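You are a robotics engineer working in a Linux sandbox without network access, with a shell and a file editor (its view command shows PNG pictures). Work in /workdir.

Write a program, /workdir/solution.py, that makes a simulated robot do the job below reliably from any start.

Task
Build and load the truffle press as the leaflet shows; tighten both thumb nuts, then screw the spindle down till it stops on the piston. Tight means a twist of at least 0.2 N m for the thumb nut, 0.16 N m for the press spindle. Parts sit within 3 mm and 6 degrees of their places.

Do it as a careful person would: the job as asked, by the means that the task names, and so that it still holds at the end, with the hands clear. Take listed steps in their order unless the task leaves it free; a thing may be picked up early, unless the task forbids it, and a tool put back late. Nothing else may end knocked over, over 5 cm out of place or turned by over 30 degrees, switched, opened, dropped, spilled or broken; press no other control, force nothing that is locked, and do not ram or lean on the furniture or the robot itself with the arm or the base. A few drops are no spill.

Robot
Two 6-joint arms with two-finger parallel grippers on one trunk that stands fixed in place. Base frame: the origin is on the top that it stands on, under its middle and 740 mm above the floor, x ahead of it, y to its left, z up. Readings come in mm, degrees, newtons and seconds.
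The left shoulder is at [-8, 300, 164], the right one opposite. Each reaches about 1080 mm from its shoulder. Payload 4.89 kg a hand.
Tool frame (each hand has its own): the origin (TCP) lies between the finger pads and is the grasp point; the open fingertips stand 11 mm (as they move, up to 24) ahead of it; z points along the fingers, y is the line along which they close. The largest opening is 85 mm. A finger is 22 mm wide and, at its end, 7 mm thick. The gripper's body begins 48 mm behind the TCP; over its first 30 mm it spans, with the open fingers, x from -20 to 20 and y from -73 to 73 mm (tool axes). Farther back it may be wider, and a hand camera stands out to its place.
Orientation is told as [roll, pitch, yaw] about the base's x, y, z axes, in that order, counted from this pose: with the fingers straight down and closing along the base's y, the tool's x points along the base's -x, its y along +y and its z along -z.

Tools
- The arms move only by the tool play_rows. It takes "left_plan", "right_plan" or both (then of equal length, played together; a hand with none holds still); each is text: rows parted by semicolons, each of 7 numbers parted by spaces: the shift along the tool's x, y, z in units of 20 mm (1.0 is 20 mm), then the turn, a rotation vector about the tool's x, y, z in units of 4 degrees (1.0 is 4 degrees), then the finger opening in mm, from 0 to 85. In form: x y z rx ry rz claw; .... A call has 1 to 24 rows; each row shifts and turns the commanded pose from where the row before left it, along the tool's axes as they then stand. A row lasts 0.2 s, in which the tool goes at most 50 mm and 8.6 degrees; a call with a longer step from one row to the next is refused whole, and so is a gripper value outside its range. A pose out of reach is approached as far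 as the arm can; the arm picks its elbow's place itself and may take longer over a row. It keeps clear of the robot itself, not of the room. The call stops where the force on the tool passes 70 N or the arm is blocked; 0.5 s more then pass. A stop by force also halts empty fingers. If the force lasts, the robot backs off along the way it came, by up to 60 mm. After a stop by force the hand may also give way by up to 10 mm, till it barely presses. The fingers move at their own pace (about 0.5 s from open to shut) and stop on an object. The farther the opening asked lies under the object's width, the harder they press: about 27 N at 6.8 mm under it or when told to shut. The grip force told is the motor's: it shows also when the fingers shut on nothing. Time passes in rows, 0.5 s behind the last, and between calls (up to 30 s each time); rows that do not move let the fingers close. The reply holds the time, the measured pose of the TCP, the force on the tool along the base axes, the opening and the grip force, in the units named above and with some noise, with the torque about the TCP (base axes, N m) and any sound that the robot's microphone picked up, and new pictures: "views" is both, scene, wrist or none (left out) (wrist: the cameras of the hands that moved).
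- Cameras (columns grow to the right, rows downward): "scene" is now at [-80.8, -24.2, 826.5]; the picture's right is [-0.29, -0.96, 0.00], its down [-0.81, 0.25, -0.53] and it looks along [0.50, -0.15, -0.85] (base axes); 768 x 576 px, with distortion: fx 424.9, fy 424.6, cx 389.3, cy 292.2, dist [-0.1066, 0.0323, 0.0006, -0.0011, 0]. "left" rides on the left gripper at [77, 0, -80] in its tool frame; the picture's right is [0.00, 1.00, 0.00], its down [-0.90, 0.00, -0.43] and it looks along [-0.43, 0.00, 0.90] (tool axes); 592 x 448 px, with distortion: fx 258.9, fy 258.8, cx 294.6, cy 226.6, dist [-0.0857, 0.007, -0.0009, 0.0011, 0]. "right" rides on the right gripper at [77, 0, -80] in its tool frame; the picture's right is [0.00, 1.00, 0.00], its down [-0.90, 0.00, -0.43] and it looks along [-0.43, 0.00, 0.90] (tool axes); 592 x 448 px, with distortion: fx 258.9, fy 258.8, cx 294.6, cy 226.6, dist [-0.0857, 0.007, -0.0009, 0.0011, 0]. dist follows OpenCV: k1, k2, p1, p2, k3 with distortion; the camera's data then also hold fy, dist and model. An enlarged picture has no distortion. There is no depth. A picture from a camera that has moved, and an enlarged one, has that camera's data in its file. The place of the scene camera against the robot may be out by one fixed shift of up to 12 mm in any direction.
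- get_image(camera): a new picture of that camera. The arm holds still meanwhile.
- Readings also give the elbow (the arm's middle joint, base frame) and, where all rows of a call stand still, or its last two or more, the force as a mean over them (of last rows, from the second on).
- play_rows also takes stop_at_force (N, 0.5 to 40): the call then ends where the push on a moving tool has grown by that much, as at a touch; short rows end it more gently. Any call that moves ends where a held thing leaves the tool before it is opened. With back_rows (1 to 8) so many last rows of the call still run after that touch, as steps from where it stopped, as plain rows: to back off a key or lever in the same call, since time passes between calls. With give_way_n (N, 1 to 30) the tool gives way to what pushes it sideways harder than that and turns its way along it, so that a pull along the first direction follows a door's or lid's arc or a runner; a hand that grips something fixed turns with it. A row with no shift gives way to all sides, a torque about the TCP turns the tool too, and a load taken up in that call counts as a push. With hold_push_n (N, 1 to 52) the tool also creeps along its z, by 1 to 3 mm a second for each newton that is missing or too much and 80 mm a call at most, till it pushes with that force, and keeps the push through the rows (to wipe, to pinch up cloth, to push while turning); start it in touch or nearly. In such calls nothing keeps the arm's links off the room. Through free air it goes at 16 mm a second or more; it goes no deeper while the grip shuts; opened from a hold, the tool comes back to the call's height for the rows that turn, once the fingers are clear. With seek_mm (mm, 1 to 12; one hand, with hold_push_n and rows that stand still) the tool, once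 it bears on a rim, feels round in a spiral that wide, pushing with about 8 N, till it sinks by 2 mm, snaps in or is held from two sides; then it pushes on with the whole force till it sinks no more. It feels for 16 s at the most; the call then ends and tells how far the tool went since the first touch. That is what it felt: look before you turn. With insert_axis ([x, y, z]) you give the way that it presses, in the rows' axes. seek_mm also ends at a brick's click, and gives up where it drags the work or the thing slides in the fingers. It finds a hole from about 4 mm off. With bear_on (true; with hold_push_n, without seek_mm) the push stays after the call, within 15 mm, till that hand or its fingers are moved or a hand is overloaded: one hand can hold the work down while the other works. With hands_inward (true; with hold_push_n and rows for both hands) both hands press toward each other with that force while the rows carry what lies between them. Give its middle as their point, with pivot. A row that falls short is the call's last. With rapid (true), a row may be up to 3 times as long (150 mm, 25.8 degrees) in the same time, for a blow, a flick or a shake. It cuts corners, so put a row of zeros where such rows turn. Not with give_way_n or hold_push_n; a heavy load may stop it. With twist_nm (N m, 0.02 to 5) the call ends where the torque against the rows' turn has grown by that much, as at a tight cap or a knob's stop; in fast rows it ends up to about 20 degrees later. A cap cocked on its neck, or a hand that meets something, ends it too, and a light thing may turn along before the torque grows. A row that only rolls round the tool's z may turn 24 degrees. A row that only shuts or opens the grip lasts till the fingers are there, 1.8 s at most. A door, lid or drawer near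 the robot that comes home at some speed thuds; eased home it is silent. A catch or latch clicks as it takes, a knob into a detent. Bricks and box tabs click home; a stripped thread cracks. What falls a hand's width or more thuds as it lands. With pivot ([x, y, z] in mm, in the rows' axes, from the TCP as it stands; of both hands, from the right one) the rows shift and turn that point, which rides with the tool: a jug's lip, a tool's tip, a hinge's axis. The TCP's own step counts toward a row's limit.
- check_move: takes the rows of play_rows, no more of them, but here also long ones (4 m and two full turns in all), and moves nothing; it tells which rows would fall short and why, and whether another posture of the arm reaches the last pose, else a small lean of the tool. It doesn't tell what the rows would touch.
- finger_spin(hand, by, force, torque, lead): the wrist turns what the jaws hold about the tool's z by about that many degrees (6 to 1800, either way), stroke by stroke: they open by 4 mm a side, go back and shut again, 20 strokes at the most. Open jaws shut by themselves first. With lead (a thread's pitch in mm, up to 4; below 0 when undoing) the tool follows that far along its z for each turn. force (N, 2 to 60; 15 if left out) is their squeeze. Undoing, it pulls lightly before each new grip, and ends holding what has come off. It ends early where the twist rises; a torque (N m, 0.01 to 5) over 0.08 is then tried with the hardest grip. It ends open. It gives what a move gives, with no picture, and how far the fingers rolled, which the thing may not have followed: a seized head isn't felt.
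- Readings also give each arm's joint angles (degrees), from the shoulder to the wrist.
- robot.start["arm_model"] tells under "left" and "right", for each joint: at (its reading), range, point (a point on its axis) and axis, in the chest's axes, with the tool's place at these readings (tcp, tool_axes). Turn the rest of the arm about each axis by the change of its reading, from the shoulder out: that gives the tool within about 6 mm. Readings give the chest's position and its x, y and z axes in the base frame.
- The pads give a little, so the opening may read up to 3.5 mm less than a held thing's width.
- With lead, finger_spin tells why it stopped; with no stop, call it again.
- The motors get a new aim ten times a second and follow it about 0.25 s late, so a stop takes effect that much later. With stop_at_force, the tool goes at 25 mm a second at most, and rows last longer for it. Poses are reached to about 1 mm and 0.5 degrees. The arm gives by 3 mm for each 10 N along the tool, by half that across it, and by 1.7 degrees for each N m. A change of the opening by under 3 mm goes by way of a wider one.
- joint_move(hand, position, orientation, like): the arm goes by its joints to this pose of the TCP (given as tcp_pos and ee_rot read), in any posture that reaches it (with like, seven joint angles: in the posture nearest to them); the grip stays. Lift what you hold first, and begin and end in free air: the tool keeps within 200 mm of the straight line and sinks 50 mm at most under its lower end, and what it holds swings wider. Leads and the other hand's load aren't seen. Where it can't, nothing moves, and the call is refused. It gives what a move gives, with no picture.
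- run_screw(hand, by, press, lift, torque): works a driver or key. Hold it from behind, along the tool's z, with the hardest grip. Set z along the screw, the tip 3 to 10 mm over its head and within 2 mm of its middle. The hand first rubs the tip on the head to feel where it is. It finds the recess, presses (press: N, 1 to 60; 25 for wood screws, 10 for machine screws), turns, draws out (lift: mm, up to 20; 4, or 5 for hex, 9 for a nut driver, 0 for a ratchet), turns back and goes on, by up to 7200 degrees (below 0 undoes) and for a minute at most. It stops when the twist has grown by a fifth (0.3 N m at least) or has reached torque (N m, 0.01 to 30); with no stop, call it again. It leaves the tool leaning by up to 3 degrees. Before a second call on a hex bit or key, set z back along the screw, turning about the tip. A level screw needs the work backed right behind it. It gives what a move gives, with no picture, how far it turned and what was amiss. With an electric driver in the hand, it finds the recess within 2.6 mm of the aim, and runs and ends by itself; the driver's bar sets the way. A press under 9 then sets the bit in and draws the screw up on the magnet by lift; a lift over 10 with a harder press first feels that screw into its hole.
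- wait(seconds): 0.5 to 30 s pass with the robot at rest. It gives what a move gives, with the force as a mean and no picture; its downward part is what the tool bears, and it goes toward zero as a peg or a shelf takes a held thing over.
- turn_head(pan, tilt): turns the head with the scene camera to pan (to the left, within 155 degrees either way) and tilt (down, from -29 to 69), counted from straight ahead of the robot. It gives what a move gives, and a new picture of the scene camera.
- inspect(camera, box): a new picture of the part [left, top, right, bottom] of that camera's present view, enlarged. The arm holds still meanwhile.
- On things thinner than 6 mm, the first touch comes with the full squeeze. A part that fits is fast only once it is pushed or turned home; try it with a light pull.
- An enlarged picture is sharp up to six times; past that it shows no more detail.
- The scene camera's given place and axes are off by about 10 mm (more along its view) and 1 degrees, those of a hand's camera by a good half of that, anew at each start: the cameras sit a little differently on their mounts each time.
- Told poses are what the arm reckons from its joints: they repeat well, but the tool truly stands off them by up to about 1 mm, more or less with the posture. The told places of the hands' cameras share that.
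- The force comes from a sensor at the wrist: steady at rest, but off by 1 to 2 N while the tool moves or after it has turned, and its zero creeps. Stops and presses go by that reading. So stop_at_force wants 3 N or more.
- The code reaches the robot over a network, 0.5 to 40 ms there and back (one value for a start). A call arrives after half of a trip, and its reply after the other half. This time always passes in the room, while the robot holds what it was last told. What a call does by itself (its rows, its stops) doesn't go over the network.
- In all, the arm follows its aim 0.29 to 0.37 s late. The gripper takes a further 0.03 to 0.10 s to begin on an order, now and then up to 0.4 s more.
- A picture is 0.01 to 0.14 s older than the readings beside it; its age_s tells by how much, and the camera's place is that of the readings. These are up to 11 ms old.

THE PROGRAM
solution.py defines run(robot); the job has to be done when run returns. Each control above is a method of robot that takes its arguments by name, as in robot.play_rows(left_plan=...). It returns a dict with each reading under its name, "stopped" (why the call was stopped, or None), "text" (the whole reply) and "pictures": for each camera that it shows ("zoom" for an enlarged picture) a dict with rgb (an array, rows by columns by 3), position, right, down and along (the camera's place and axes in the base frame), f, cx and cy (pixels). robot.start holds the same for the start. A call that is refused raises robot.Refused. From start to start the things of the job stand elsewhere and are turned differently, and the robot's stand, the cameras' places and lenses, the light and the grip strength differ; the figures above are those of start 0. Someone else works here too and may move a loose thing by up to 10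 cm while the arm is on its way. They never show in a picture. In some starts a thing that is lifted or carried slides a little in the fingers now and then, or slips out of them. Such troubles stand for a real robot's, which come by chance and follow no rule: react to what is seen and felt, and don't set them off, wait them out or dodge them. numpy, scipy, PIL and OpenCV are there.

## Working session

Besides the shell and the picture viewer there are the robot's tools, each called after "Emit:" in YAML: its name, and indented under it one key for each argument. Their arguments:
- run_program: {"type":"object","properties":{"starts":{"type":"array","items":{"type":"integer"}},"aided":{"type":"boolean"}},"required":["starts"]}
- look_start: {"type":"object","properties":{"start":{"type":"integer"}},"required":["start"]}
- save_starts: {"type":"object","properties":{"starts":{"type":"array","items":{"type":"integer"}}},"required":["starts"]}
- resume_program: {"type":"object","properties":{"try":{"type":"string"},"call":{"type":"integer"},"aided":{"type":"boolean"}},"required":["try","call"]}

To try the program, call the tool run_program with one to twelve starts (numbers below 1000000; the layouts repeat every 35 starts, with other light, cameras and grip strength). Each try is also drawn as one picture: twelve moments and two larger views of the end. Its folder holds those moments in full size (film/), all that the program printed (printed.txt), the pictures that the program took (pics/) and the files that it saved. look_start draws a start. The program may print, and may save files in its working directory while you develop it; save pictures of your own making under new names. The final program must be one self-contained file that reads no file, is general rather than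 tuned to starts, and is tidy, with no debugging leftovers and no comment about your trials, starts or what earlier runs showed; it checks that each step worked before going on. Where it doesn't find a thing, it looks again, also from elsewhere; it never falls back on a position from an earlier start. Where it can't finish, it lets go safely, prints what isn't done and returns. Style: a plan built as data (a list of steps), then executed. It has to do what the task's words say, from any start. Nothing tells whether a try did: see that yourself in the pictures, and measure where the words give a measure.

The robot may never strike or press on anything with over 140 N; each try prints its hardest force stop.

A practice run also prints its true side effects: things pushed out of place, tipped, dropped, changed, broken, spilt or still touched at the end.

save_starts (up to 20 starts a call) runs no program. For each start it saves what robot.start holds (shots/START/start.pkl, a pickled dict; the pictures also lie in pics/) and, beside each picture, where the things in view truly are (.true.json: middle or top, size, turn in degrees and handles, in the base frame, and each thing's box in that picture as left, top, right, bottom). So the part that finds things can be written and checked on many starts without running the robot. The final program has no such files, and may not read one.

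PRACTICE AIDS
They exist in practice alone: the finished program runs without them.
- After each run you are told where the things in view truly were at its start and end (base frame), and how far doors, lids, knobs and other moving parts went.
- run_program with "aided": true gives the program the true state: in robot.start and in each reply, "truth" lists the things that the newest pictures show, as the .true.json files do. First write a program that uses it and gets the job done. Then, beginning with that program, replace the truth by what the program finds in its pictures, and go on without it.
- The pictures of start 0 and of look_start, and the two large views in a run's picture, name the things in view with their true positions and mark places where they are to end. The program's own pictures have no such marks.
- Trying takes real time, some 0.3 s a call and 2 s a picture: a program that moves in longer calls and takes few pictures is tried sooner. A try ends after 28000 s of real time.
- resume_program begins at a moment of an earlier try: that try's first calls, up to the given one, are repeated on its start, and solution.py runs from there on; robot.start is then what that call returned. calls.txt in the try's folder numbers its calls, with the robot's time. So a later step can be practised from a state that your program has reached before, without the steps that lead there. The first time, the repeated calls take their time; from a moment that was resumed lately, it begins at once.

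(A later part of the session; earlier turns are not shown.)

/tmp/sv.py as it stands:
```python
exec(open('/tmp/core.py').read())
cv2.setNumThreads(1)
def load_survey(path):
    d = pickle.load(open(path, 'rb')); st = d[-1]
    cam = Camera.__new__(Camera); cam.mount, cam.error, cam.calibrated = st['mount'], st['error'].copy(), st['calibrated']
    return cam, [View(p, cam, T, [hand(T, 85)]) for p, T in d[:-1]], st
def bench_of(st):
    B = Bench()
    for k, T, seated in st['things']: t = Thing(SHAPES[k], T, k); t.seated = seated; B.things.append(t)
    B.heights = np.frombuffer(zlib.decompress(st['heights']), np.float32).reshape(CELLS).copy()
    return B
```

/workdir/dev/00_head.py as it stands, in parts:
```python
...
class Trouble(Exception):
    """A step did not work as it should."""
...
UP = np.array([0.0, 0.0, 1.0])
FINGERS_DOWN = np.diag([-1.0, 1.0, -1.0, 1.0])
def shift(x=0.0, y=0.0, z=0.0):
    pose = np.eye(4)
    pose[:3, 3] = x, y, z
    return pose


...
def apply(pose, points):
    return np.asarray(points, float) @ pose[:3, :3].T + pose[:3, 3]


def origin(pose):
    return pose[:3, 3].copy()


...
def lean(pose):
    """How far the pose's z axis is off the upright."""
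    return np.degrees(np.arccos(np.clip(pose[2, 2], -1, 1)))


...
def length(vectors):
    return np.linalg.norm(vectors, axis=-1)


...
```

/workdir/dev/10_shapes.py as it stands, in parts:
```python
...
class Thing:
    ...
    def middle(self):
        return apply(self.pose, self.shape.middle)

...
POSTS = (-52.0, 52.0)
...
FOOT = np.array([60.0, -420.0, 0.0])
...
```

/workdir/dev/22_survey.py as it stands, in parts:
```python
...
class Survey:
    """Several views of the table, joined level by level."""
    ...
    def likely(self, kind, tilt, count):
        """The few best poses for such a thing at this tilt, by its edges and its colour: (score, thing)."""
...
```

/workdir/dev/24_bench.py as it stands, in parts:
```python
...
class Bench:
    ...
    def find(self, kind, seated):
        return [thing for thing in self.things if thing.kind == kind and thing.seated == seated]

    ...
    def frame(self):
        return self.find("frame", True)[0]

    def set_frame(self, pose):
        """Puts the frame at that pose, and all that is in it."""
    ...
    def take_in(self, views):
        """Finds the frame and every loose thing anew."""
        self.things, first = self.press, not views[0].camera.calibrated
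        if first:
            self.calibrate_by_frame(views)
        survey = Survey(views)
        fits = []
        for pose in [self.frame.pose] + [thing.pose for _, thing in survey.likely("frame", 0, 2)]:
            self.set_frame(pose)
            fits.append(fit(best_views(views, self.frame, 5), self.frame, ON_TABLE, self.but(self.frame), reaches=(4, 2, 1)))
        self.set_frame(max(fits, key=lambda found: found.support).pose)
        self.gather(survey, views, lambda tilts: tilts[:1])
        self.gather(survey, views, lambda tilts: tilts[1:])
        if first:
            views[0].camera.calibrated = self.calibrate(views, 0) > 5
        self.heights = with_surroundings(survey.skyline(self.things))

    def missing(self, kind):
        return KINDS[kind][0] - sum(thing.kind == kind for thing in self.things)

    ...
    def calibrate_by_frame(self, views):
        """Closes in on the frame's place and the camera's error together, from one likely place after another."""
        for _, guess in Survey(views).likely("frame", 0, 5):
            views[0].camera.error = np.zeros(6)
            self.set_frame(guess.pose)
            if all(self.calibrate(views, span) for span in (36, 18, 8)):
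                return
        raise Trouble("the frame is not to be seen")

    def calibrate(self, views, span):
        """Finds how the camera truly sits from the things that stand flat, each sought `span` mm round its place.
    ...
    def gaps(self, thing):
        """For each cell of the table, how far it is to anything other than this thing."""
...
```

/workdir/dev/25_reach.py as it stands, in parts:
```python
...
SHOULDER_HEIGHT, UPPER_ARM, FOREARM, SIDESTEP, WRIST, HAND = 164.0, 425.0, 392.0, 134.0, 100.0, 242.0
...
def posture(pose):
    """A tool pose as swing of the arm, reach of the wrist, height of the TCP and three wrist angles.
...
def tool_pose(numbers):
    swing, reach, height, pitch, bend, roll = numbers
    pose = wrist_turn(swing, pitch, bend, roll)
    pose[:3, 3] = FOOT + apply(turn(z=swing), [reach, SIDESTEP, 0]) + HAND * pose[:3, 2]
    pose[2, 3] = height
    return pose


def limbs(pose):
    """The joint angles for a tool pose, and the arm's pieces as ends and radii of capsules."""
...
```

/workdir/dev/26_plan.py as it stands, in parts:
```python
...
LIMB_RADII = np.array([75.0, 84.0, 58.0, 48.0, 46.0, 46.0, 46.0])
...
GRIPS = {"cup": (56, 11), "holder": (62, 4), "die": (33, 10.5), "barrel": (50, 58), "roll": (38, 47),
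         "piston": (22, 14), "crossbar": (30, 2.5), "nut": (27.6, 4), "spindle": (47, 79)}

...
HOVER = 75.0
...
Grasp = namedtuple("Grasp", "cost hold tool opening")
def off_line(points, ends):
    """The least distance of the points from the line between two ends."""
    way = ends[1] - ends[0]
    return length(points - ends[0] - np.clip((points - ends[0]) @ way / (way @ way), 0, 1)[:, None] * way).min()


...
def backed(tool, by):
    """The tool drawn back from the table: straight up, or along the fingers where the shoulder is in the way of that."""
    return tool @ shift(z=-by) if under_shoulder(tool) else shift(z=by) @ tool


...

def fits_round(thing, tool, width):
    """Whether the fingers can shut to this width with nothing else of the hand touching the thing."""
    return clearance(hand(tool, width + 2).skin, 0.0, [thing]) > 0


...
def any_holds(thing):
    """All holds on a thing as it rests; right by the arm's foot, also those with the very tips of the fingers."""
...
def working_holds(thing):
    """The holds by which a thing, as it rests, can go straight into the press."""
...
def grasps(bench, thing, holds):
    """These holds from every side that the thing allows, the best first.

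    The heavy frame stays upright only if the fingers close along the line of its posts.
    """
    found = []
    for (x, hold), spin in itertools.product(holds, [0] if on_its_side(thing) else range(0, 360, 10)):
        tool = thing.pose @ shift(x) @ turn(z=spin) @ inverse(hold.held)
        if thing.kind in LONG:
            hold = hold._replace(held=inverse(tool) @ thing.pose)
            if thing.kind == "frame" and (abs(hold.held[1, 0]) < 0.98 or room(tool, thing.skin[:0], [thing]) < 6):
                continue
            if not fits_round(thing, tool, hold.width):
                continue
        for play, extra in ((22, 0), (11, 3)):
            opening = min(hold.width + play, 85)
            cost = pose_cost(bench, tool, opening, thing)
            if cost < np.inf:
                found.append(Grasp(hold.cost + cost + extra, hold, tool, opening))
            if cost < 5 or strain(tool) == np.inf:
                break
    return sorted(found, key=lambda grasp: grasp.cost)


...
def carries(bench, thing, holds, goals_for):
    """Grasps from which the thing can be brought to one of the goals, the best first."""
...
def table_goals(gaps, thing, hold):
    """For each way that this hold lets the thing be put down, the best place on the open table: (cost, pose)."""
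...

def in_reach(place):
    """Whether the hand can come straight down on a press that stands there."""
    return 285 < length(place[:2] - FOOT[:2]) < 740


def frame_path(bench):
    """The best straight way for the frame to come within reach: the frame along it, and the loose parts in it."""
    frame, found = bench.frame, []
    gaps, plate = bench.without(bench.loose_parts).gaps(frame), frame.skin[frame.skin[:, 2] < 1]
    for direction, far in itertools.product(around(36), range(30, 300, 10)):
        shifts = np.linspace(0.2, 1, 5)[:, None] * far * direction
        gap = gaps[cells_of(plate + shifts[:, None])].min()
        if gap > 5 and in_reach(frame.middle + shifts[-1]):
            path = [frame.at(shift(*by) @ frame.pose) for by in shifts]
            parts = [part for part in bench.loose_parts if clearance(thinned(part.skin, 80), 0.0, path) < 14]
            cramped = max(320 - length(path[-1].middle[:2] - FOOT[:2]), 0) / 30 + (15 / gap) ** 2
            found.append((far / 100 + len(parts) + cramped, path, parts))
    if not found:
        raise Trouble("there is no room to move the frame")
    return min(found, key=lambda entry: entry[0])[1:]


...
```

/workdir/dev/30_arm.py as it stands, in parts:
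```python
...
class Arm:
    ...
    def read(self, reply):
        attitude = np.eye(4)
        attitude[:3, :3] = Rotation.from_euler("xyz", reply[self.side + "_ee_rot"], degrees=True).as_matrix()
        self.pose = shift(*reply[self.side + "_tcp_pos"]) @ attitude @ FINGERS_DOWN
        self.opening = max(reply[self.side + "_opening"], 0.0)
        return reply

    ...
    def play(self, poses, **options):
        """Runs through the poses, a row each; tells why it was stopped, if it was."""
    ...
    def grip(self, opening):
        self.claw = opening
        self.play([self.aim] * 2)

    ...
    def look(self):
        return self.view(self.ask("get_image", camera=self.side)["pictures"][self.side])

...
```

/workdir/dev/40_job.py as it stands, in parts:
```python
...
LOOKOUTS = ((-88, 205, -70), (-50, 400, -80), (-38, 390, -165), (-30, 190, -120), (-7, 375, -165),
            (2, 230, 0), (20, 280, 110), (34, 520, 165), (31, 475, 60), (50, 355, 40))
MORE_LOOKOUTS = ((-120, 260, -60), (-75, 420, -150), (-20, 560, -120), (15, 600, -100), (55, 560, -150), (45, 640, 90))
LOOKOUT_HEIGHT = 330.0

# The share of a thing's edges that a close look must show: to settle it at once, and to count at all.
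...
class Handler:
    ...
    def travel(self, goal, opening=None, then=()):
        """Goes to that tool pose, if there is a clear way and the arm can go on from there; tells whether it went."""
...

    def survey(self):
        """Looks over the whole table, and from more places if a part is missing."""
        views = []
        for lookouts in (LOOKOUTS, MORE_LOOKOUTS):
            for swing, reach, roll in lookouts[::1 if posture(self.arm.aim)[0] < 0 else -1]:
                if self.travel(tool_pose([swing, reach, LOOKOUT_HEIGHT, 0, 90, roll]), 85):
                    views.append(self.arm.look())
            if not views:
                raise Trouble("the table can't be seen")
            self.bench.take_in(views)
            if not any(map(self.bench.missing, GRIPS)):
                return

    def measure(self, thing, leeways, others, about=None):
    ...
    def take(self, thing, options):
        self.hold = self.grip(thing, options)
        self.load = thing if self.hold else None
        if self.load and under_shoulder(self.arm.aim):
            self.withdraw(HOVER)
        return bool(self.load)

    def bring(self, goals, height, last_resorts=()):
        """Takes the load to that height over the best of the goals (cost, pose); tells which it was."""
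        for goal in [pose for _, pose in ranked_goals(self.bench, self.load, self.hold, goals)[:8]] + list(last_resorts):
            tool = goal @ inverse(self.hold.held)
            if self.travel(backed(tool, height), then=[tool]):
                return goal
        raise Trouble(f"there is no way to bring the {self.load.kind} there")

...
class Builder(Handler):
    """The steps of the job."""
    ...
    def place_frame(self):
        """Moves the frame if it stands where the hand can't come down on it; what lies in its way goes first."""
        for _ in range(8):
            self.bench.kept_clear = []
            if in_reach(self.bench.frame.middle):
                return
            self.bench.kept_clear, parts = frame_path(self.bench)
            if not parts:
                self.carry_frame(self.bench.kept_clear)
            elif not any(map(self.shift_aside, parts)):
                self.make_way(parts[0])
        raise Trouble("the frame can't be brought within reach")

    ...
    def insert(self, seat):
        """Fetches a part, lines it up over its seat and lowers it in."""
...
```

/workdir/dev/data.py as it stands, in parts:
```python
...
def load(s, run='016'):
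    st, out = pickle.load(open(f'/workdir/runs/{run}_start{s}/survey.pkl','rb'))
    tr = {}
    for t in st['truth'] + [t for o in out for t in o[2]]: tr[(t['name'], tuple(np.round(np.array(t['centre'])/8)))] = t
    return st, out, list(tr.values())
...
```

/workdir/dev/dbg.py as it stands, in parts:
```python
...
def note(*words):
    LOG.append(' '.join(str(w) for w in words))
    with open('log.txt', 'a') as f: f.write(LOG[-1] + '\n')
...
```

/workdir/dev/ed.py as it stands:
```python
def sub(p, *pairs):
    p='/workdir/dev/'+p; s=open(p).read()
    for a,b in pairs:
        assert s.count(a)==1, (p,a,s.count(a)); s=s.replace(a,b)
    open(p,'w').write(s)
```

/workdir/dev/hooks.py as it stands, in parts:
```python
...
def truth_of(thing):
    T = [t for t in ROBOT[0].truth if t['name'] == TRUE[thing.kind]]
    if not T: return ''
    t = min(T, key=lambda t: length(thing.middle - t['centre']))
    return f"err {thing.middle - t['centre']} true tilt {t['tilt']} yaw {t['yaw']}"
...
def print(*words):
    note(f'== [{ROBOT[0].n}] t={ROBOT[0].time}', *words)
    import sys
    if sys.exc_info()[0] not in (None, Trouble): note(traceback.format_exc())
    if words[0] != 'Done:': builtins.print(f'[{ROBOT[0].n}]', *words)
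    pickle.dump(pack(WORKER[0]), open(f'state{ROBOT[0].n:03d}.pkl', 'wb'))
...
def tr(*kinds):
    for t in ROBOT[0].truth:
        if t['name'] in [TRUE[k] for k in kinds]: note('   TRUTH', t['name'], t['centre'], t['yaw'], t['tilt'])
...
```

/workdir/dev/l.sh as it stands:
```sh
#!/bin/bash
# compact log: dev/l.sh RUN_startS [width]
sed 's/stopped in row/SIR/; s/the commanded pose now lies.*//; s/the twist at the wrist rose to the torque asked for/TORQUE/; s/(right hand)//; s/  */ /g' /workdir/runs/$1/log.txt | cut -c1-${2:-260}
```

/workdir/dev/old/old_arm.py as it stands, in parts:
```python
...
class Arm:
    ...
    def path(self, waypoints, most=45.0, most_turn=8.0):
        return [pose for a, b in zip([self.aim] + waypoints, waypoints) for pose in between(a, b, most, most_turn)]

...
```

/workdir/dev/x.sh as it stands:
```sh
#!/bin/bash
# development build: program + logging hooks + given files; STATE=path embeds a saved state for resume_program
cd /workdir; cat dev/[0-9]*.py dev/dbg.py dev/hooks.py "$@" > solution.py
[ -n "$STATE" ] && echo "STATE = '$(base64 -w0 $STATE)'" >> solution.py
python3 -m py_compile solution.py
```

```bash
cd /workdir; cat dev/ed.py; mkdir -p dev/old/c7; cp dev/[0-9]*.py dev/old/c7/; cat > /tmp/e.py <<'E'
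import sys; sys.path.insert(0,'/workdir/dev')
from ed import sub
sub('40_job.py',
('''MORE_LOOKOUTS = ((-120, 260, -60), (-75, 420, -150), (-20, 560, -120), (15, 600, -100), (55, 560, -150), (45, 640, 90))
''','''MORE_LOOKOUTS = ((-120, 260, -60), (-75, 420, -150), (-20, 560, -120), (15, 600, -100), (55, 560, -150), (45, 640, 90))
LOOK_ROUND = ((220, -140), (220, -20), (220, 100), (420, 160), (420, 40), (420, -80))
'''),
('''    def survey(self):
        """Looks over the whole table, and from more places if a part is missing."""
        views = []
        for lookouts in (LOOKOUTS, MORE_LOOKOUTS):
            for swing, reach, roll in lookouts[::1 if posture(self.arm.aim)[0] < 0 else -1]:
                if self.travel(tool_pose([swing, reach, LOOKOUT_HEIGHT, 0, 90, roll]), 85):
                    views.append(self.arm.look())
            if not views:
                raise Trouble("the table can't be seen")
            self.bench.take_in(views)
            if not any(map(self.bench.missing, GRIPS)):
                return
''','''    def look_from(self, lookouts):
        """Pictures from those of the lookouts that the arm can get to, beginning at the nearer end."""
        return [self.arm.look() for swing, reach, roll in lookouts[::1 if posture(self.arm.aim)[0] < 0 else -1]
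                if self.travel(tool_pose([swing, reach, LOOKOUT_HEIGHT, 0, 90, roll]), 85)]

    def survey(self):
        """Looks over the whole table; from more places if the frame bars the arm's swing, or if a part is missing."""
        views = self.look_from(LOOKOUTS)
        if len(views) < 7:
            views = self.look_from([(posture(self.arm.aim)[0], reach, roll) for reach, roll in LOOK_ROUND])
            if not self.arm.camera.calibrated:
                self.bench.calibrate_by_frame(views)
            views += self.look_from(LOOKOUTS)
        self.bench.take_in(views)
        if any(map(self.bench.missing, GRIPS)):
            self.bench.take_in(views + self.look_from(MORE_LOOKOUTS))
'''),
('''            if in_reach(self.bench.frame.middle):''','''            if in_reach(self.bench.frame.pose):'''))
sub('24_bench.py',
('''        self.things, first = self.press, not views[0].camera.calibrated
        if first:''','''        self.things, first = self.press, not views[0].camera.calibrated
        if first:'''),
('''        for _, guess in Survey(views).likely("frame", 0, 5):
            views[0].camera.error = np.zeros(6)
            self.set_frame(guess.pose)
            if all(self.calibrate(views, span) for span in (36, 18, 8)):
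                return
        raise''','''        self.things, guesses = self.press, [guess.pose for _, guess in Survey(views).likely("frame", 0, 5)]
        for pose in guesses:
            views[0].camera.error = np.zeros(6)
            self.set_frame(pose)
            if all(self.calibrate(views, span) for span in (36, 18, 8)):
                return
        self.set_frame(guesses[0])
        raise'''))
sub('26_plan.py',
('''def in_reach(place):
    """Whether the hand can come straight down on a press that stands there."""
    return 285 < length(place[:2] - FOOT[:2]) < 740
''','''def in_reach(pose):
    """Whether the hand can come straight down on a press that stands there, and the shoulder can swing past it."""
    middle, *posts = length(apply(pose, [[x, 0, 0] for x in (0, *POSTS)]) - FOOT)
    return 285 < middle < 740 and min(posts) > 244
'''),
('in_reach(frame.middle + shifts[-1])','in_reach(shift(*shifts[-1]) @ frame.pose)'),
('''def fits_round(''','''def scrape(tool, thing):
    """How deep the thing, gripped with the tool there, would go into the shoulder as it is lifted past."""
    lifted = backed(tool, HOVER)
    level = apply(lifted @ inverse(tool), thing.skin) * [1, 1, 0] + SHOULDER_HEIGHT * UP
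    return max(LIMB_RADII[1] - off_line(level, limbs(lifted)[1][1]), 0)


def fits_round('''),
('''                found.append(Grasp(hold.cost + cost + extra, hold, tool, opening))''',
'''                found.append(Grasp(hold.cost + cost + extra + scrape(tool, thing) * (not thing.seated), hold, tool, opening))'''))
E
python3 /tmp/e.py; cat > /tmp/t61.py <<'E'
exec(open('/tmp/sv.py').read())
for f, kind in (('030_start17/state183','crossbar'),('030_start13/state357','nut'),('030_start13/state069','crossbar'),('030_start1/state104','crossbar')):
    try: st = pickle.load(open(f'runs/{f}.pkl','rb'))
    except Exception as e: print(e); continue
    B = bench_of(st); print(f, in_reach(B.frame.pose))
    for th in B.find(kind, False):
        print(kind, th.middle, length(th.middle[:2]-FOOT[:2]))
        for holds in (working_holds(th), any_holds(th)):
            G = grasps(B, th, holds)
            for g in G[:4]: print('  ', round(g.cost,1), round(scrape(g.tool, th),1), round(lean(g.tool @ FINGERS_DOWN)), origin(g.tool))
            print('  --', len(G), sum(scrape(g.tool, th)==0 for g in G))
E
python3 /tmp/t61.py; python3 - <<'E'
import pickle
for s in range(20):
    d=pickle.load(open(f'/workdir/shots/{s}/start.pkl','rb')); print(s, d['right_joint angles'][0], end='; ')
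E
```

```text
def sub(p, *pairs):
    p='/workdir/dev/'+p; s=open(p).read()
    for a,b in pairs:
        assert s.count(a)==1, (p,a,s.count(a)); s=s.replace(a,b)
    open(p,'w').write(s)
030_start17/state183 True
crossbar [ 243.11 -467.59    7.  ] 189.18865785193879
  -- 0 0
   17.0 0 30 [ 246.39 -471.1    27.32]
   17.8 2.3 20 [ 243.93 -468.47   27.85]
   18.7 0 30 [ 246.39 -471.1    27.32]
   20.0 2.3 20 [ 243.93 -468.47   27.85]
  -- 43 10
030_start13/state357 True
nut [ 151.9  -367.59    8.  ] 105.79472166200881
  -- 0 0
   8.3 0 50 [ 159.6  -354.25   25.38]
   8.7 0 50 [ 156.1  -360.31   25.38]
   8.9 0 40 [ 159.65 -354.16   26.86]
   9.2 0 50 [ 157.17 -353.12   25.38]
  -- 37 37
030_start13/state069 True
crossbar [ 182.99 -256.26    7.  ] 204.78422512724302
  -- 0 0
   4.6 0 20 [ 183.41 -255.13   27.85]
   4.6 0 20 [ 183.41 -255.13   27.85]
   4.9 0 30 [ 183.01 -251.46   27.32]
   4.9 0 30 [ 182.18 -251.53   27.32]
  -- 98 98
030_start1/state104 True
crossbar [ 497.08 -225.18    7.  ] 478.53848392980274
   0.1 0 0 [ 497.08 -225.18   25.3 ]
   0.1 0 0 [ 497.08 -225.18   25.3 ]
   0.1 0 0 [ 497.08 -225.18   25.3 ]
   0.1 0 0 [ 497.08 -225.18   25.3 ]
  -- 14 14
   1.8 0 0 [ 497.08 -225.18   25.  ]
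   1.8 0 0 [ 497.08 -225.18   25.  ]
   1.8 0 0 [ 497.08 -225.18   25.  ]
   1.8 0 0 [ 497.08 -225.18   25.  ]
  -- 306 306
0 -93.8; 1 -30.7; 2 -73.4; 3 -88.4; 4 -35.5; 5 -73.1; 6 -72.6; 7 -28.6; 8 -27.8; 9 -38.1; 10 -88.4; 11 -37.1; 12 -88.6; 13 -75.2; 14 -39.9; 15 -93.4; 16 -42.8; 17 -73.6; 18 -38.5; 19 -88.4; 
```

```bash
cd /workdir; python3 - <<'E'
import sys; sys.path.insert(0,'/workdir/dev')
from ed import sub
sub('26_plan.py', ('max(LIMB_RADII[1] - off_line(level','max(LIMB_RADII[1] + 6 - off_line(level'))
E
cat > dev/e20.py <<'E'
# drop test: every part is first dropped askew from a few cm, then the ordinary recovery has to cope
DROPPED = set()
_insert, _rest_tilts = Builder.insert, rest_tilts
def mess(w, kind, rng):
    thing = w.bench.find(kind, False)[0]; gaps = w.bench.gaps(thing)
    goals = lambda hold: [(c, shift(z=35) @ p) for c, p in table_goals(gaps, thing, hold)]
    first = {'barrel': 75, 'roll': 75, 'spindle': rng.choice([77, 140])}.get(kind) or rng.choice([80, 100, 120])
    try:
        for tilt in (first, 80, 60):
            globals()['rest_tilts'] = lambda t: (tilt,)
            if w.take(thing, carries(w.bench, thing, any_holds(thing), goals)): break
        else: return
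        goal = w.bring(goals(w.hold), 30)
    finally: globals()['rest_tilts'] = _rest_tilts
    w.load = None; w.arm.grip(85); w.arm.play([w.arm.aim] * 5); w.arm.look()
    note('   DROPPED', kind, tilt, origin(goal)); tr(kind)
    raise Trouble('test drop of ' + kind)
def insert(self, seat):
    if (seat.kind, seat.x) not in DROPPED:
        DROPPED.add((seat.kind, seat.x))
        mess(self, seat.kind, np.random.default_rng(int(abs(self.robot.start['right_tcp_pos'][0]) * 10) + len(DROPPED)))
    return _insert(self, seat)
Builder.insert = insert
PLAN = [s for s in PLAN if s[1] is not Builder.screw_home]
_survey = Builder.survey
def survey(self):
    _survey(self)
    for t in self.bench.loose_parts:
        if lean(t.pose) > 5: note('   LYING', t.kind, np.round(t.middle), round(lean(t.pose)), truth_of(t))
Builder.survey = survey
E
dev/x.sh dev/e20.py
```

```text
(no output)
```

Emit:
run_program:
  starts: [4,13,18,19,0]
  aided: true

```text
start 4: the program ran to its end; ended at 1313 s after 692 calls; force stops 0; side effects: none; picture: runs/031_start4/film.png
truly, at the start (base frame, mm): press frame middle [390.0, -255.0, 95.0], turned -90.0 degrees; catch cup middle [235.0, -204.0, 13.0], turned -156.0 degrees; die holder middle [380.0, -91.0, 9.0], turned 10.0 degrees; brass die middle [224.0, -65.0, 8.0], turned 106.0 degrees; press barrel middle [495.0, -346.0, 40.0], turned -49.0 degrees; chilled paste roll middle [610.0, -11.0, 29.0], turned -107.0 degrees; press piston middle [495.0, -232.0, 12.0], turned -102.0 degrees; press crossbar middle [409.0, -493.0, 7.0], turned -4.0 degrees; thumb nut middle [399.0, -434.0, 8.0], turned 101.0 degrees; thumb nut middle [345.0, -367.0, 8.0], turned 104.0 degrees; press spindle middle [279.0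, -417.0, 16.0], turned 164.0 degrees; fountain auger middle [450.0, 35.0, 88.0], turned -90.0 degrees; small white board middle [523.0, -70.0, 2.0], turned -90.0 degrees; auger holder middle [450.0, 35.0, 30.0], turned -90.0 degrees; leaflet middle [697.0, -267.0, 133.0], turned -89.0 degrees; fountain tower middle [428.0, 135.0, 70.0], turned -90.0 degrees
truly, at the end (base frame, mm): press frame middle [390.0, -255.0, 95.0], turned -90.0 degrees; catch cup middle [390.0, -255.0, 29.0], turned -101.0 degrees; die holder middle [390.0, -256.0, 65.0], turned -90.0 degrees; press barrel middle [390.0, -256.0, 104.0], turned 146.0 degrees; chilled paste roll middle [389.0, -255.0, 105.0], turned 171.0 degrees; press piston middle [271.0, -239.0, 12.0], turned -133.0 degrees; press crossbar middle [409.0, -493.0, 7.0], turned -4.0 degrees; thumb nut middle [399.0, -434.0, 8.0], turned 101.0 degrees; thumb nut middle [345.0, -367.0, 8.0], turned 104.0 degrees; press spindle middle [279.0, -417.0, 16.0], turned 164.0 degrees; fountain base middle [353.0, 270.0, 41.0], turned -90.0 degrees; fountain tower middle [428.0, 135.0, 70.0], turned -90.0 degrees; leaflet middle [689.0, 270.0, 133.0], turned -90.0 degrees; fountain auger middle [450.0, 35.0, 88.0], turned -90.0 degrees; small fountain tier middle [265.0, 150.0, 13.0], turned -90.0 degrees; medium fountain tier middle [325.0, 45.0, 15.0], turned -90.0 degrees
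[49] Trouble: test drop of cup
[95] Trouble: the cup has slid too far in the fingers
[147] Trouble: the cup has slid too far in the fingers
[200] Trouble: the cup has slid too far in the fingers
[277] Trouble: test drop of holder
[347] Trouble: test drop of die
[418] Trouble: test drop of barrel
[558] Trouble: test drop of roll
[601] Trouble: the fingers missed the roll
[687] Trouble: test drop of piston
[688] Trouble: list index out of range
[689] Trouble: list index out of range
[690] Trouble: list index out of range
[691] Trouble: list index out of range
[691] Trouble: list index out of range
[691] Trouble: list index out of range
[691] Trouble: list index out of range
[691] Giving up, as list index out of range. Not done: piston on the roll; crossbar on the posts; first thumb nut on its stud; second thumb nut on its stud; spindle in the crossbar
cpu 323 steps 8

start 13: the program ran to its end; ended at 2854 s after 1551 calls; force stops 0; side effects: none; picture: runs/031_start13/film.png
truly, at the start (base frame, mm): press frame middle [350.0, -285.0, 95.0], turned -171.0 degrees; catch cup middle [494.0, 57.0, 13.0], turned 90.0 degrees; die holder middle [263.0, -101.0, 9.0], turned -43.0 degrees; brass die middle [52.0, -103.0, 8.0], turned -14.0 degrees; press barrel middle [496.0, -168.0, 40.0], turned -71.0 degrees; chilled paste roll middle [505.0, -94.0, 33.0], turned 16.0 degrees; press piston middle [289.0, -407.0, 12.0], turned -54.0 degrees; press crossbar middle [183.0, -256.0, 7.0], turned -90.0 degrees; thumb nut middle [482.0, -274.0, 8.0], turned 74.0 degrees; thumb nut middle [152.0, -368.0, 8.0], turned -164.0 degrees; press spindle middle [257.0, -510.0, 16.0], turned 53.0 degrees; fountain auger middle [400.0, 35.0, 88.0], turned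 -90.0 degrees; auger holder middle [400.0, 35.0, 30.0], turned -90.0 degrees; small white board middle [473.0, -70.0, 2.0], turned -90.0 degrees; gift box lid middle [380.0, -735.0, 30.0], turned -90.0 degrees; fountain tower middle [378.0, 135.0, 70.0], turned -90.0 degrees
truly, at the end (base frame, mm): press frame middle [354.0, -291.0, 95.0], turned -175.0 degrees; catch cup middle [354.0, -290.0, 29.0], turned -157.0 degrees; die holder middle [353.0, -291.0, 65.0], turned -175.0 degrees; brass die middle [353.0, -290.0, 68.0], turned 35.0 degrees; press barrel middle [354.0, -291.0, 104.0], turned 84.0 degrees; chilled paste roll middle [355.0, -292.0, 105.0], turned -29.0 degrees; press piston middle [21.0, -326.0, 20.0], turned -146.0 degrees; press crossbar middle [354.0, -290.0, 173.0], turned 5.0 degrees; thumb nut middle [302.0, -295.0, 193.0], turned -120.0 degrees; thumb nut middle [406.0, -286.0, 193.0], turned 43.0 degrees; press spindle middle [353.0, -291.0, 181.0], turned -85.0 degrees; fountain base middle [303.0, 270.0, 41.0], turned -90.0 degrees; leaflet middle [639.0, 270.0, 133.0], turned -90.0 degrees; fountain tower middle [378.0, 135.0, 70.0], turned -90.0 degrees; spindle holder middle [410.0, -425.0, 20.0], turned -90.0 degrees; leaflet middle [647.0, -270.0, 133.0], turned -92.0 degrees
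[70] Trouble: test drop of cup
[135] Trouble: what the hand held has slipped out
[209] Trouble: test drop of die
[432] Trouble: the die can't be gripped as it must be
[569] Trouble: what the hand held has slipped out
[662] Trouble: what the hand held has slipped out
[731] Trouble: test drop of barrel
[825] Trouble: test drop of roll
[908] Trouble: what the hand held has slipped out
[978] Trouble: test drop of crossbar
[1044] Trouble: test drop of nut
[1109] Trouble: test drop of nut
[1177] Trouble: test drop of spindle
[1231] Trouble: the spindle is not where it should be
[1296] Trouble: the fingers missed the spindle
[1353] Trouble: the spindle does not sit right
[1399] Trouble: the fingers missed the spindle
[1456] Trouble: the spindle does not sit right
[1501] Trouble: the fingers missed the spindle
[1549] Trouble: the fingers missed the spindle
[1549] Giving up, as the fingers missed the spindle. Not done: spindle in the crossbar
cpu 654 steps 12

start 18: the program ran to its end; ended at 109 s after 58 calls; force stops 0; side effects: none; picture: runs/031_start18/film.png
truly, at the start (base frame, mm): press frame middle [514.0, -210.0, 95.0], turned -77.0 degrees; catch cup middle [245.0, -277.0, 13.0], turned 23.0 degrees; die holder middle [379.0, -92.0, 9.0], turned 89.0 degrees; brass die middle [174.0, -171.0, 8.0], turned 80.0 degrees; press barrel middle [524.0, 65.0, 40.0], turned 15.0 degrees; chilled paste roll middle [371.0, -212.0, 29.0], turned 178.0 degrees; press crossbar middle [356.0, -478.0, 7.0], turned 48.0 degrees; thumb nut middle [313.0, -145.0, 8.0], turned -21.0 degrees; thumb nut middle [284.0, -196.0, 8.0], turned -3.0 degrees; press spindle middle [523.0, -486.0, 16.0], turned 154.0 degrees; fountain auger middle [450.0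, 35.0, 88.0], turned -90.0 degrees; auger holder middle [450.0, 35.0, 30.0], turned -90.0 degrees; small white board middle [523.0, -70.0, 2.0], turned -90.0 degrees; short card divider middle [558.0, -690.0, 15.0], turned -90.0 degrees; short card divider middle [591.0, -690.0, 15.0], turned -90.0 degrees; gift box lid middle [430.0, -735.0, 30.0], turned -90.0 degrees
truly, at the end (base frame, mm): press frame middle [514.0, -210.0, 95.0], turned -77.0 degrees; catch cup middle [229.0, -141.0, 13.0], turned -97.0 degrees; die holder middle [379.0, -92.0, 9.0], turned 89.0 degrees; brass die middle [174.0, -171.0, 8.0], turned 80.0 degrees; press barrel middle [524.0, 65.0, 40.0], turned 15.0 degrees; chilled paste roll middle [371.0, -212.0, 29.0], turned 178.0 degrees; press piston middle [197.0, -435.0, 12.0], turned -140.0 degrees; press crossbar middle [356.0, -478.0, 7.0], turned 48.0 degrees; thumb nut middle [313.0, -145.0, 8.0], turned -21.0 degrees; thumb nut middle [284.0, -196.0, 8.0], turned -3.0 degrees; press spindle middle [523.0, -486.0, 16.0], turned 154.0 degrees; medium fountain tier middle [325.0, 45.0, 15.0], turned -90.0 degrees; small fountain tier middle [265.0, 150.0, 13.0], turned -90.0 degrees; fountain auger middle [450.0, 35.0, 88.0], turned -90.0 degrees; auger holder middle [450.0, 35.0, 30.0], turned -90.0 degrees; fountain tower middle [428.0, 135.0, 70.0], turned -90.0 degrees
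[49] Trouble: test drop of cup
[50] Trouble: the right arm was stopped: out of reach
[51] Trouble: the right arm was stopped: out of reach
[52] Trouble: the right arm was stopped: out of reach
[53] Trouble: the right arm was stopped: out of reach
[54] Trouble: the right arm was stopped: out of reach
[55] Trouble: the right arm was stopped: out of reach
[56] Trouble: the right arm was stopped: out of reach
[56] Giving up, as the right arm was stopped: out of reach. Not done: catch cup in the ring; die holder over the posts; die in its holder; barrel on the die; paste roll in the barrel; piston on the roll; crossbar on the posts; first thumb nut on its stud; second thumb nut on its stud; spindle in the crossbar
[57] Trouble: the right arm was stopped: out of reach
[58] Trouble: the right arm was stopped: out of reach
cpu 45 steps 3

start 19: the program ran to its end; ended at 1643 s after 918 calls; force stops 0; side effects: none; picture: runs/031_start19/film.png
truly, at the start (base frame, mm): press frame middle [425.0, -500.0, 95.0], turned 2.0 degrees; catch cup middle [209.0, -389.0, 13.0], turned -155.0 degrees; die holder middle [244.0, -302.0, 9.0], turned 4.0 degrees; brass die middle [178.0, -504.0, 8.0], turned -59.0 degrees; press barrel middle [409.0, -250.0, 40.0], turned 97.0 degrees; chilled paste roll middle [296.0, -378.0, 29.0], turned 66.0 degrees; press piston middle [122.0, -689.0, 12.0], turned 17.0 degrees; press crossbar middle [343.0, -637.0, 7.0], turned -78.0 degrees; thumb nut middle [307.0, -471.0, 8.0], turned 94.0 degrees; thumb nut middle [560.0, -544.0, 8.0], turned -59.0 degrees; press spindle middle [444.0, -669.0, 16.0], turned -80.0 degrees; fountain tower middle [428.0, -65.0, 70.0], turned -90.0 degrees; fountain auger middle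 [450.0, -165.0, 88.0], turned -90.0 degrees; fountain base middle [353.0, 70.0, 41.0], turned -90.0 degrees; auger holder middle [450.0, -165.0, 30.0], turned -90.0 degrees; leaflet middle [689.0, 70.0, 133.0], turned -90.0 degrees
truly, at the end (base frame, mm): press frame middle [425.0, -500.0, 95.0], turned 1.0 degrees; die holder middle [425.0, -500.0, 65.0], turned 1.0 degrees; press barrel middle [426.0, -500.0, 104.0], turned 77.0 degrees; chilled paste roll middle [426.0, -500.0, 105.0], turned 149.0 degrees; press piston middle [426.0, -500.0, 146.0], turned -47.0 degrees; press crossbar middle [426.0, -499.0, 173.0], turned -178.0 degrees; thumb nut middle [477.0, -498.0, 188.0], turned -124.0 degrees; thumb nut middle [373.0, -501.0, 193.0], turned 119.0 degrees; press spindle middle [426.0, -499.0, 204.0], turned 46.0 degrees; spindle holder middle [460.0, -625.0, 20.0], turned -90.0 degrees; leaflet middle [696.0, -480.0, 133.0], turned -90.0 degrees
[50] Trouble: test drop of cup
[120] Trouble: test drop of holder
[239] Trouble: test drop of die
[303] Trouble: what the hand held has slipped out
[346] Trouble: what the hand held has slipped out
[416] Trouble: test drop of roll
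[494] Trouble: there is no way to bring the piston there
[570] Trouble: test drop of crossbar
[638] Trouble: test drop of nut
[711] Trouble: test drop of nut
[777] Trouble: test drop of spindle
[880] Trouble: the spindle does not sit right
cpu 387 steps 13

start 0: the program ran to its end; ended at 2482 s after 1292 calls; force stops 0; side effects: none; picture: runs/031_start0/film.png
truly, at the start (base frame, mm): press frame middle [390.0, -255.0, 95.0], turned -90.0 degrees; catch cup middle [151.0, -152.0, 13.0], turned 70.0 degrees; die holder middle [375.0, -77.0, 9.0], turned -14.0 degrees; brass die middle [179.0, -250.0, 8.0], turned -42.0 degrees; press barrel middle [522.0, -171.0, 40.0], turned 106.0 degrees; chilled paste roll middle [482.0, -272.0, 29.0], turned -120.0 degrees; press piston middle [285.0, -214.0, 12.0], turned -15.0 degrees; press crossbar middle [222.0, -376.0, 7.0], turned 51.0 degrees; thumb nut middle [494.0, -511.0, 8.0], turned 49.0 degrees; thumb nut middle [335.0, -498.0, 8.0], turned 156.0 degrees; press spindle middle [362.0, -401.0, 16.0], turned -33.0 degrees; fountain auger middle [450.0, 35.0, 88.0], turned -90.0 degrees; auger holder middle [450.0, 35.0, 30.0], turned -90.0 degrees; small white board middle [523.0, -70.0, 2.0], turned -90.0 degrees; leaflet middle [698.0, -223.0, 133.0], turned -90.0 degrees; fountain tower middle [428.0, 135.0, 70.0], turned -90.0 degrees
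truly, at the end (base frame, mm): press frame middle [390.0, -255.0, 95.0], turned -90.0 degrees; catch cup middle [390.0, -255.0, 29.0], turned 54.0 degrees; die holder middle [390.0, -255.0, 65.0], turned 90.0 degrees; brass die middle [147.0, -157.0, 8.0], turned -63.0 degrees; press barrel middle [522.0, -171.0, 40.0], turned 106.0 degrees; chilled paste roll middle [482.0, -272.0, 29.0], turned -120.0 degrees; press piston middle [286.0, -216.0, 12.0], turned -15.0 degrees; press crossbar middle [222.0, -376.0, 7.0], turned 51.0 degrees; thumb nut middle [494.0, -511.0, 8.0], turned 49.0 degrees; thumb nut middle [335.0, -498.0, 8.0], turned 156.0 degrees; press spindle middle [362.0, -401.0, 16.0], turned -33.0 degrees; fountain base middle [353.0, 270.0, 41.0], turned -90.0 degrees; fountain tower middle [428.0, 135.0, 70.0], turned -90.0 degrees; leaflet middle [689.0, 270.0, 133.0], turned -90.0 degrees; small fountain tier middle [265.0, 150.0, 13.0], turned -90.0 degrees; gift box lid middle [430.0, -735.0, 30.0], turned -90.0 degrees
[49] Trouble: test drop of cup
[135] Trouble: test drop of holder
[207] Trouble: test drop of die
[430] Trouble: the die can't be gripped as it must be
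[567] Trouble: what the hand held has slipped out
[611] Trouble: what the hand held has slipped out
[703] Trouble: what the hand held has slipped out
[843] Trouble: what the hand held has slipped out
[1068] Trouble: the die can't be gripped as it must be
[1291] Trouble: the die can't be gripped as it must be
[1291] Giving up, as the die can't be gripped as it must be. Not done: die in its holder; barrel on the die; paste roll in the barrel; piston on the roll; crossbar on the posts; first thumb nut on its stud; second thumb nut on its stud; spindle in the crossbar
cpu 667 steps 5
```

```bash
cd /workdir; for s in 0 4 13 18 19; do echo "== $s"; grep -E "DROPPED|TRUTH|LYING" runs/031_start$s/log.txt | sed 's/  */ /g' | cut -c1-130 | awk '/DROPPED/{printf "\n%s %s |", $2,$3} /TRUTH/{printf " true %s", $NF} /LYING/{printf " ; saw %s", $0}' | sed 's/LYING//g; s/err \[[^]]*\]//g; s/ yaw [-0-9.]*//g; s/  */ /g' | cut -c1-420; done
```

```text
== 0

cup 120 | true 5 ; saw spindle [ 364. -401. 18.] 78 true tilt 77
holder 80 | true 0 ; saw spindle [ 364. -401. 17.] 78 true tilt 77
die 100 | true 180 ; saw spindle [ 364. -401. 18.] 78 true tilt 77 ; saw die [ 201. -134. 8.] 180 true tilt 180 ; saw spindle [ 361. -399. 16.] 77 true tilt 77 ; saw die [ 203. -177. 8.] 180 true tilt 180 ; saw spindle [ 363. -401. 17.] 78 true tilt 77 ; saw die [ 192. -189. 8.] 180 true tilt 180 ; saw spindle [ 363. -401. 17.] 78 true tilt 77 ; saw die [ 200. -181. 8.] 180 true tilt 180 ; saw spindle [ 364. -401. 17
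== 4

cup 80 | true 180 ; saw spindle [ 279. -417. 17.] 77 true tilt 77 ; saw spindle [ 279. -417. 17.] 77 true tilt 77 ; saw spindle [ 279. -419. 17.] 77 true tilt 77 ; saw spindle [ 279. -419. 17.] 78 true tilt 77
holder 120 | true 0 ; saw spindle [ 279. -419. 18.] 78 true tilt 77
die 80 | true 0 ; saw spindle [ 279. -419. 17.] 77 true tilt 77
barrel 75 | true 90 ; saw spindle [ 279. -419. 18.] 78 true tilt 77 ; saw barrel [ 200. -188. 24.] 90 true tilt 90 ; saw spindle [ 279. -419. 17.] 77 true tilt 77
roll 75 | true 90 ; saw spindle [ 279. -419. 17.] 77 true tilt 77 ; saw roll [ 181. -131. 19.] 89 true tilt 90 ; saw spindle [ 279. -419. 18.] 77 true tilt 77 ; saw roll [ 227. -190. 18.] 90 true tilt 90
piston 80 | true 0
== 13

cup 80 | true 0 ; saw spindle [ 257. -510. 17.] 76 true tilt 77 ; saw spindle [ 257. -510. 16.] 76 true tilt 77
die 100 | true 180 ; saw spindle [ 257. -510. 16.] 76 true tilt 77 ; saw die [ 227. -117. 8.] 180 true tilt 180 ; saw spindle [ 257. -510. 17.] 76 true tilt 77 ; saw die [ 224. -167. 8.] 180 true tilt 180 ; saw spindle [ 257. -510. 17.] 76 true tilt 77 ; saw die [ 204. -172. 8.] 180 true tilt 180 ; saw spindle [ 257. -510. 17.] 76 true tilt 77 ; saw die [ 208. -163. 8.] 180 true tilt 180 ; saw spindle [ 257. -510. 17
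barrel 75 | true 90 ; saw spindle [ 257. -510. 17.] 76 true tilt 77 ; saw barrel [ 300. -105. 25.] 91 true tilt 90
roll 75 | true 90 ; saw spindle [ 257. -510. 16.] 77 true tilt 77 ; saw roll [ 349. -111. 19.] 90 true tilt 90 ; saw spindle [ 257. -510. 17.] 76 true tilt 77
crossbar 120 | true 180 ; saw spindle [ 257. -510. 16.] 76 true tilt 77
nut 100 | true 0 true 0 ; saw spindle [ 257. -510. 17.] 77 true tilt 77
nut 120 | true 0 true 0 ; saw spindle [ 257. -510. 17.] 77 true tilt 77
spindle 77 | true 77 ; saw spindle [ 282. -176. 16.] 77 true tilt 77 ; saw spindle [585. 106. 16.] 78 true tilt 0 ; saw spindle [ 318. -770. 19.] 82 true tilt 8 ; saw spindle [ 318. -770. 18.] 82 true tilt 0 ; saw spindle [ 318. -770. 19.] 82 true tilt 6 ; saw spindle [ 317. -770. 19.] 82 true tilt 0 ; saw spindle [273. 50. 48.] 180 true tilt 7
== 18

cup 100 | true 0
== 19

cup 100 | true 0 ; saw spindle [ 445. -671. 16.] 77 true tilt 77
holder 100 | true 180 ; saw spindle [ 444. -670. 16.] 77 true tilt 77 ; saw holder [ 311. -381. 9.] 180 true tilt 180 ; saw spindle [ 444. -670. 16.] 76 true tilt 77
die 80 | true 0 ; saw spindle [ 444. -669. 17.] 78 true tilt 77 ; saw spindle [ 444. -669. 17.] 78 true tilt 77 ; saw spindle [ 444. -669. 16.] 78 true tilt 77
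roll 75 | true 90 ; saw spindle [ 444. -670. 16.] 78 true tilt 77 ; saw roll [ 348. -314. 19.] 91 true tilt 90 ; saw spindle [ 444. -669. 16.] 78 true tilt 77
crossbar 120 | true 180 ; saw spindle [ 444. -671. 15.] 77 true tilt 77
nut 100 | true 0 true 0 ; saw spindle [ 444. -668. 17.] 78 true tilt 77
nut 80 | true 180 true 0 ; saw spindle [ 444. -670. 16.] 77 true tilt 77
spindle 140 | true 180 ; saw spindle [ 278. -614. 48.] 180 true tilt 180 ; saw spindle [ 282. -637. 15.] 76 true tilt 77 ; saw spindle [ 326. -152. 48.] 180 true tilt 0
```

```bash
cd /workdir; dev/l.sh 031_start18 250 | sed -n '/\[45\]/,/\[52\]/p'; echo; dev/l.sh 031_start4 250 | sed -n '/\[687\]/,/\[689\]/p' | head -30
```

```text
 [45] 93.3 play_r24 [207.5 -96.5 115.2] [-27.6 12.3 13.5] F[0.3 -1.1 1.1] M[0.26 -0.08 0.03] o55.6 g28.1 
 [46] 97.6 play_r18 [205.9 -78.3 94.7] [0.5 79.9 110.4] F[-1.4 -2.8 4.6] M[0.73 0.05 0.42] o55.6 g28.5 
 [47] 98.8 play_r2 [205.9 -78.3 94.7] [0.5 79.9 110.4] F[-1.1 -2.7 5.2] M[0.72 0.05 0.38] o85.1 g0.0 
 [48] 100.5 play_r5 [205.9 -78.3 94.7] [0.5 79.9 110.4] F[-1.0 -2.4 5.2] M[0.71 0.05 0.34] o85.1 g0.1 
 DROPPED cup 100 [ 214.27 -102.07 67.04]
 TRUTH catch cup [229.0, -141.0, 13.0] -97.0 0
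== [49] t=100.5 Trouble: test drop of cup
 [50] 102.0 play_r10 [205.8 -78.2 132.7] [0.6 79.8 110.4] F[-0.8 -2.9 3.9] M[0.56 0.02 0.33] o85.1 g0.0 right hand out of reach, approached as far as the arm can: row 4 (row 4: the arm would meet the other arm; short by 5.0 mm and 0.0 degrees)
== [50] t=102.0 Trouble: the right arm was stopped: out of reach
 [51] 102.8 play_r10 [205.8 -78.1 132.7] [0.5 79.9 110.4] F[-0.7 -3.1 4.2] M[0.61 0.03 0.33] o85.1 g0.1 right hand out of reach, approached as far as the arm can: row 1 (row 1: the arm would meet the other arm; short by 11.0 mm and 0.0 degrees)
== [51] t=102.8 Trouble: the right arm was stopped: out of reach
 [52] 103.7 play_r10 [205.8 -78.1 132.7] [0.5 79.9 110.4] F[-0.9 -3.2 4.5] M[0.64 0.03 0.36] o85.1 g0.1 right hand out of reach, approached as far as the arm can: row 1 (row 1: the arm would meet the other arm; short by 11.0 mm and 0.0 degrees)

== [687] t=1278.8 Trouble: test drop of piston
 [688] 1281.4 play_r10 [251.7 -167.9 166.9] [1.1 79.9 111.2] F[0.8 -1.8 -0.2] M[-0.06 0.05 -0.04] o85.2 g0.0 
== [688] t=1281.4 Trouble: list index out of range
Traceback (most recent call last):
 File "solution.py", line 1554, in attempt
 self.survey()
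 ~~~~~~~~~~~^^
 File "solution.py", line 1891, in survey
 _survey(self)
 ~~~~~~~^^^^^^
 File "solution.py", line 1397, in survey
 self.bench.take_in(views)
 ~~~~~~~~~~~~~~~~~~^^^^^^^
 File "solution.py", line 1823, in take_in
 _take_in(self, views, *a)
 ~~~~~~~~^^^^^^^^^^^^^^^^^
 File "solution.py", line 764, in take_in
 self.things, first = self.press, not views[0].camera.calibrated
 ~~~~~^^^
IndexError: list index out of range

 [689] 1288.4 play_r10 [251.9 -167.5 241.6] [1.1 79.9 111.2] F[0.7 -1.3 -0.2] M[-0.07 0.04 -0.04] o85.2 g0.1 
```

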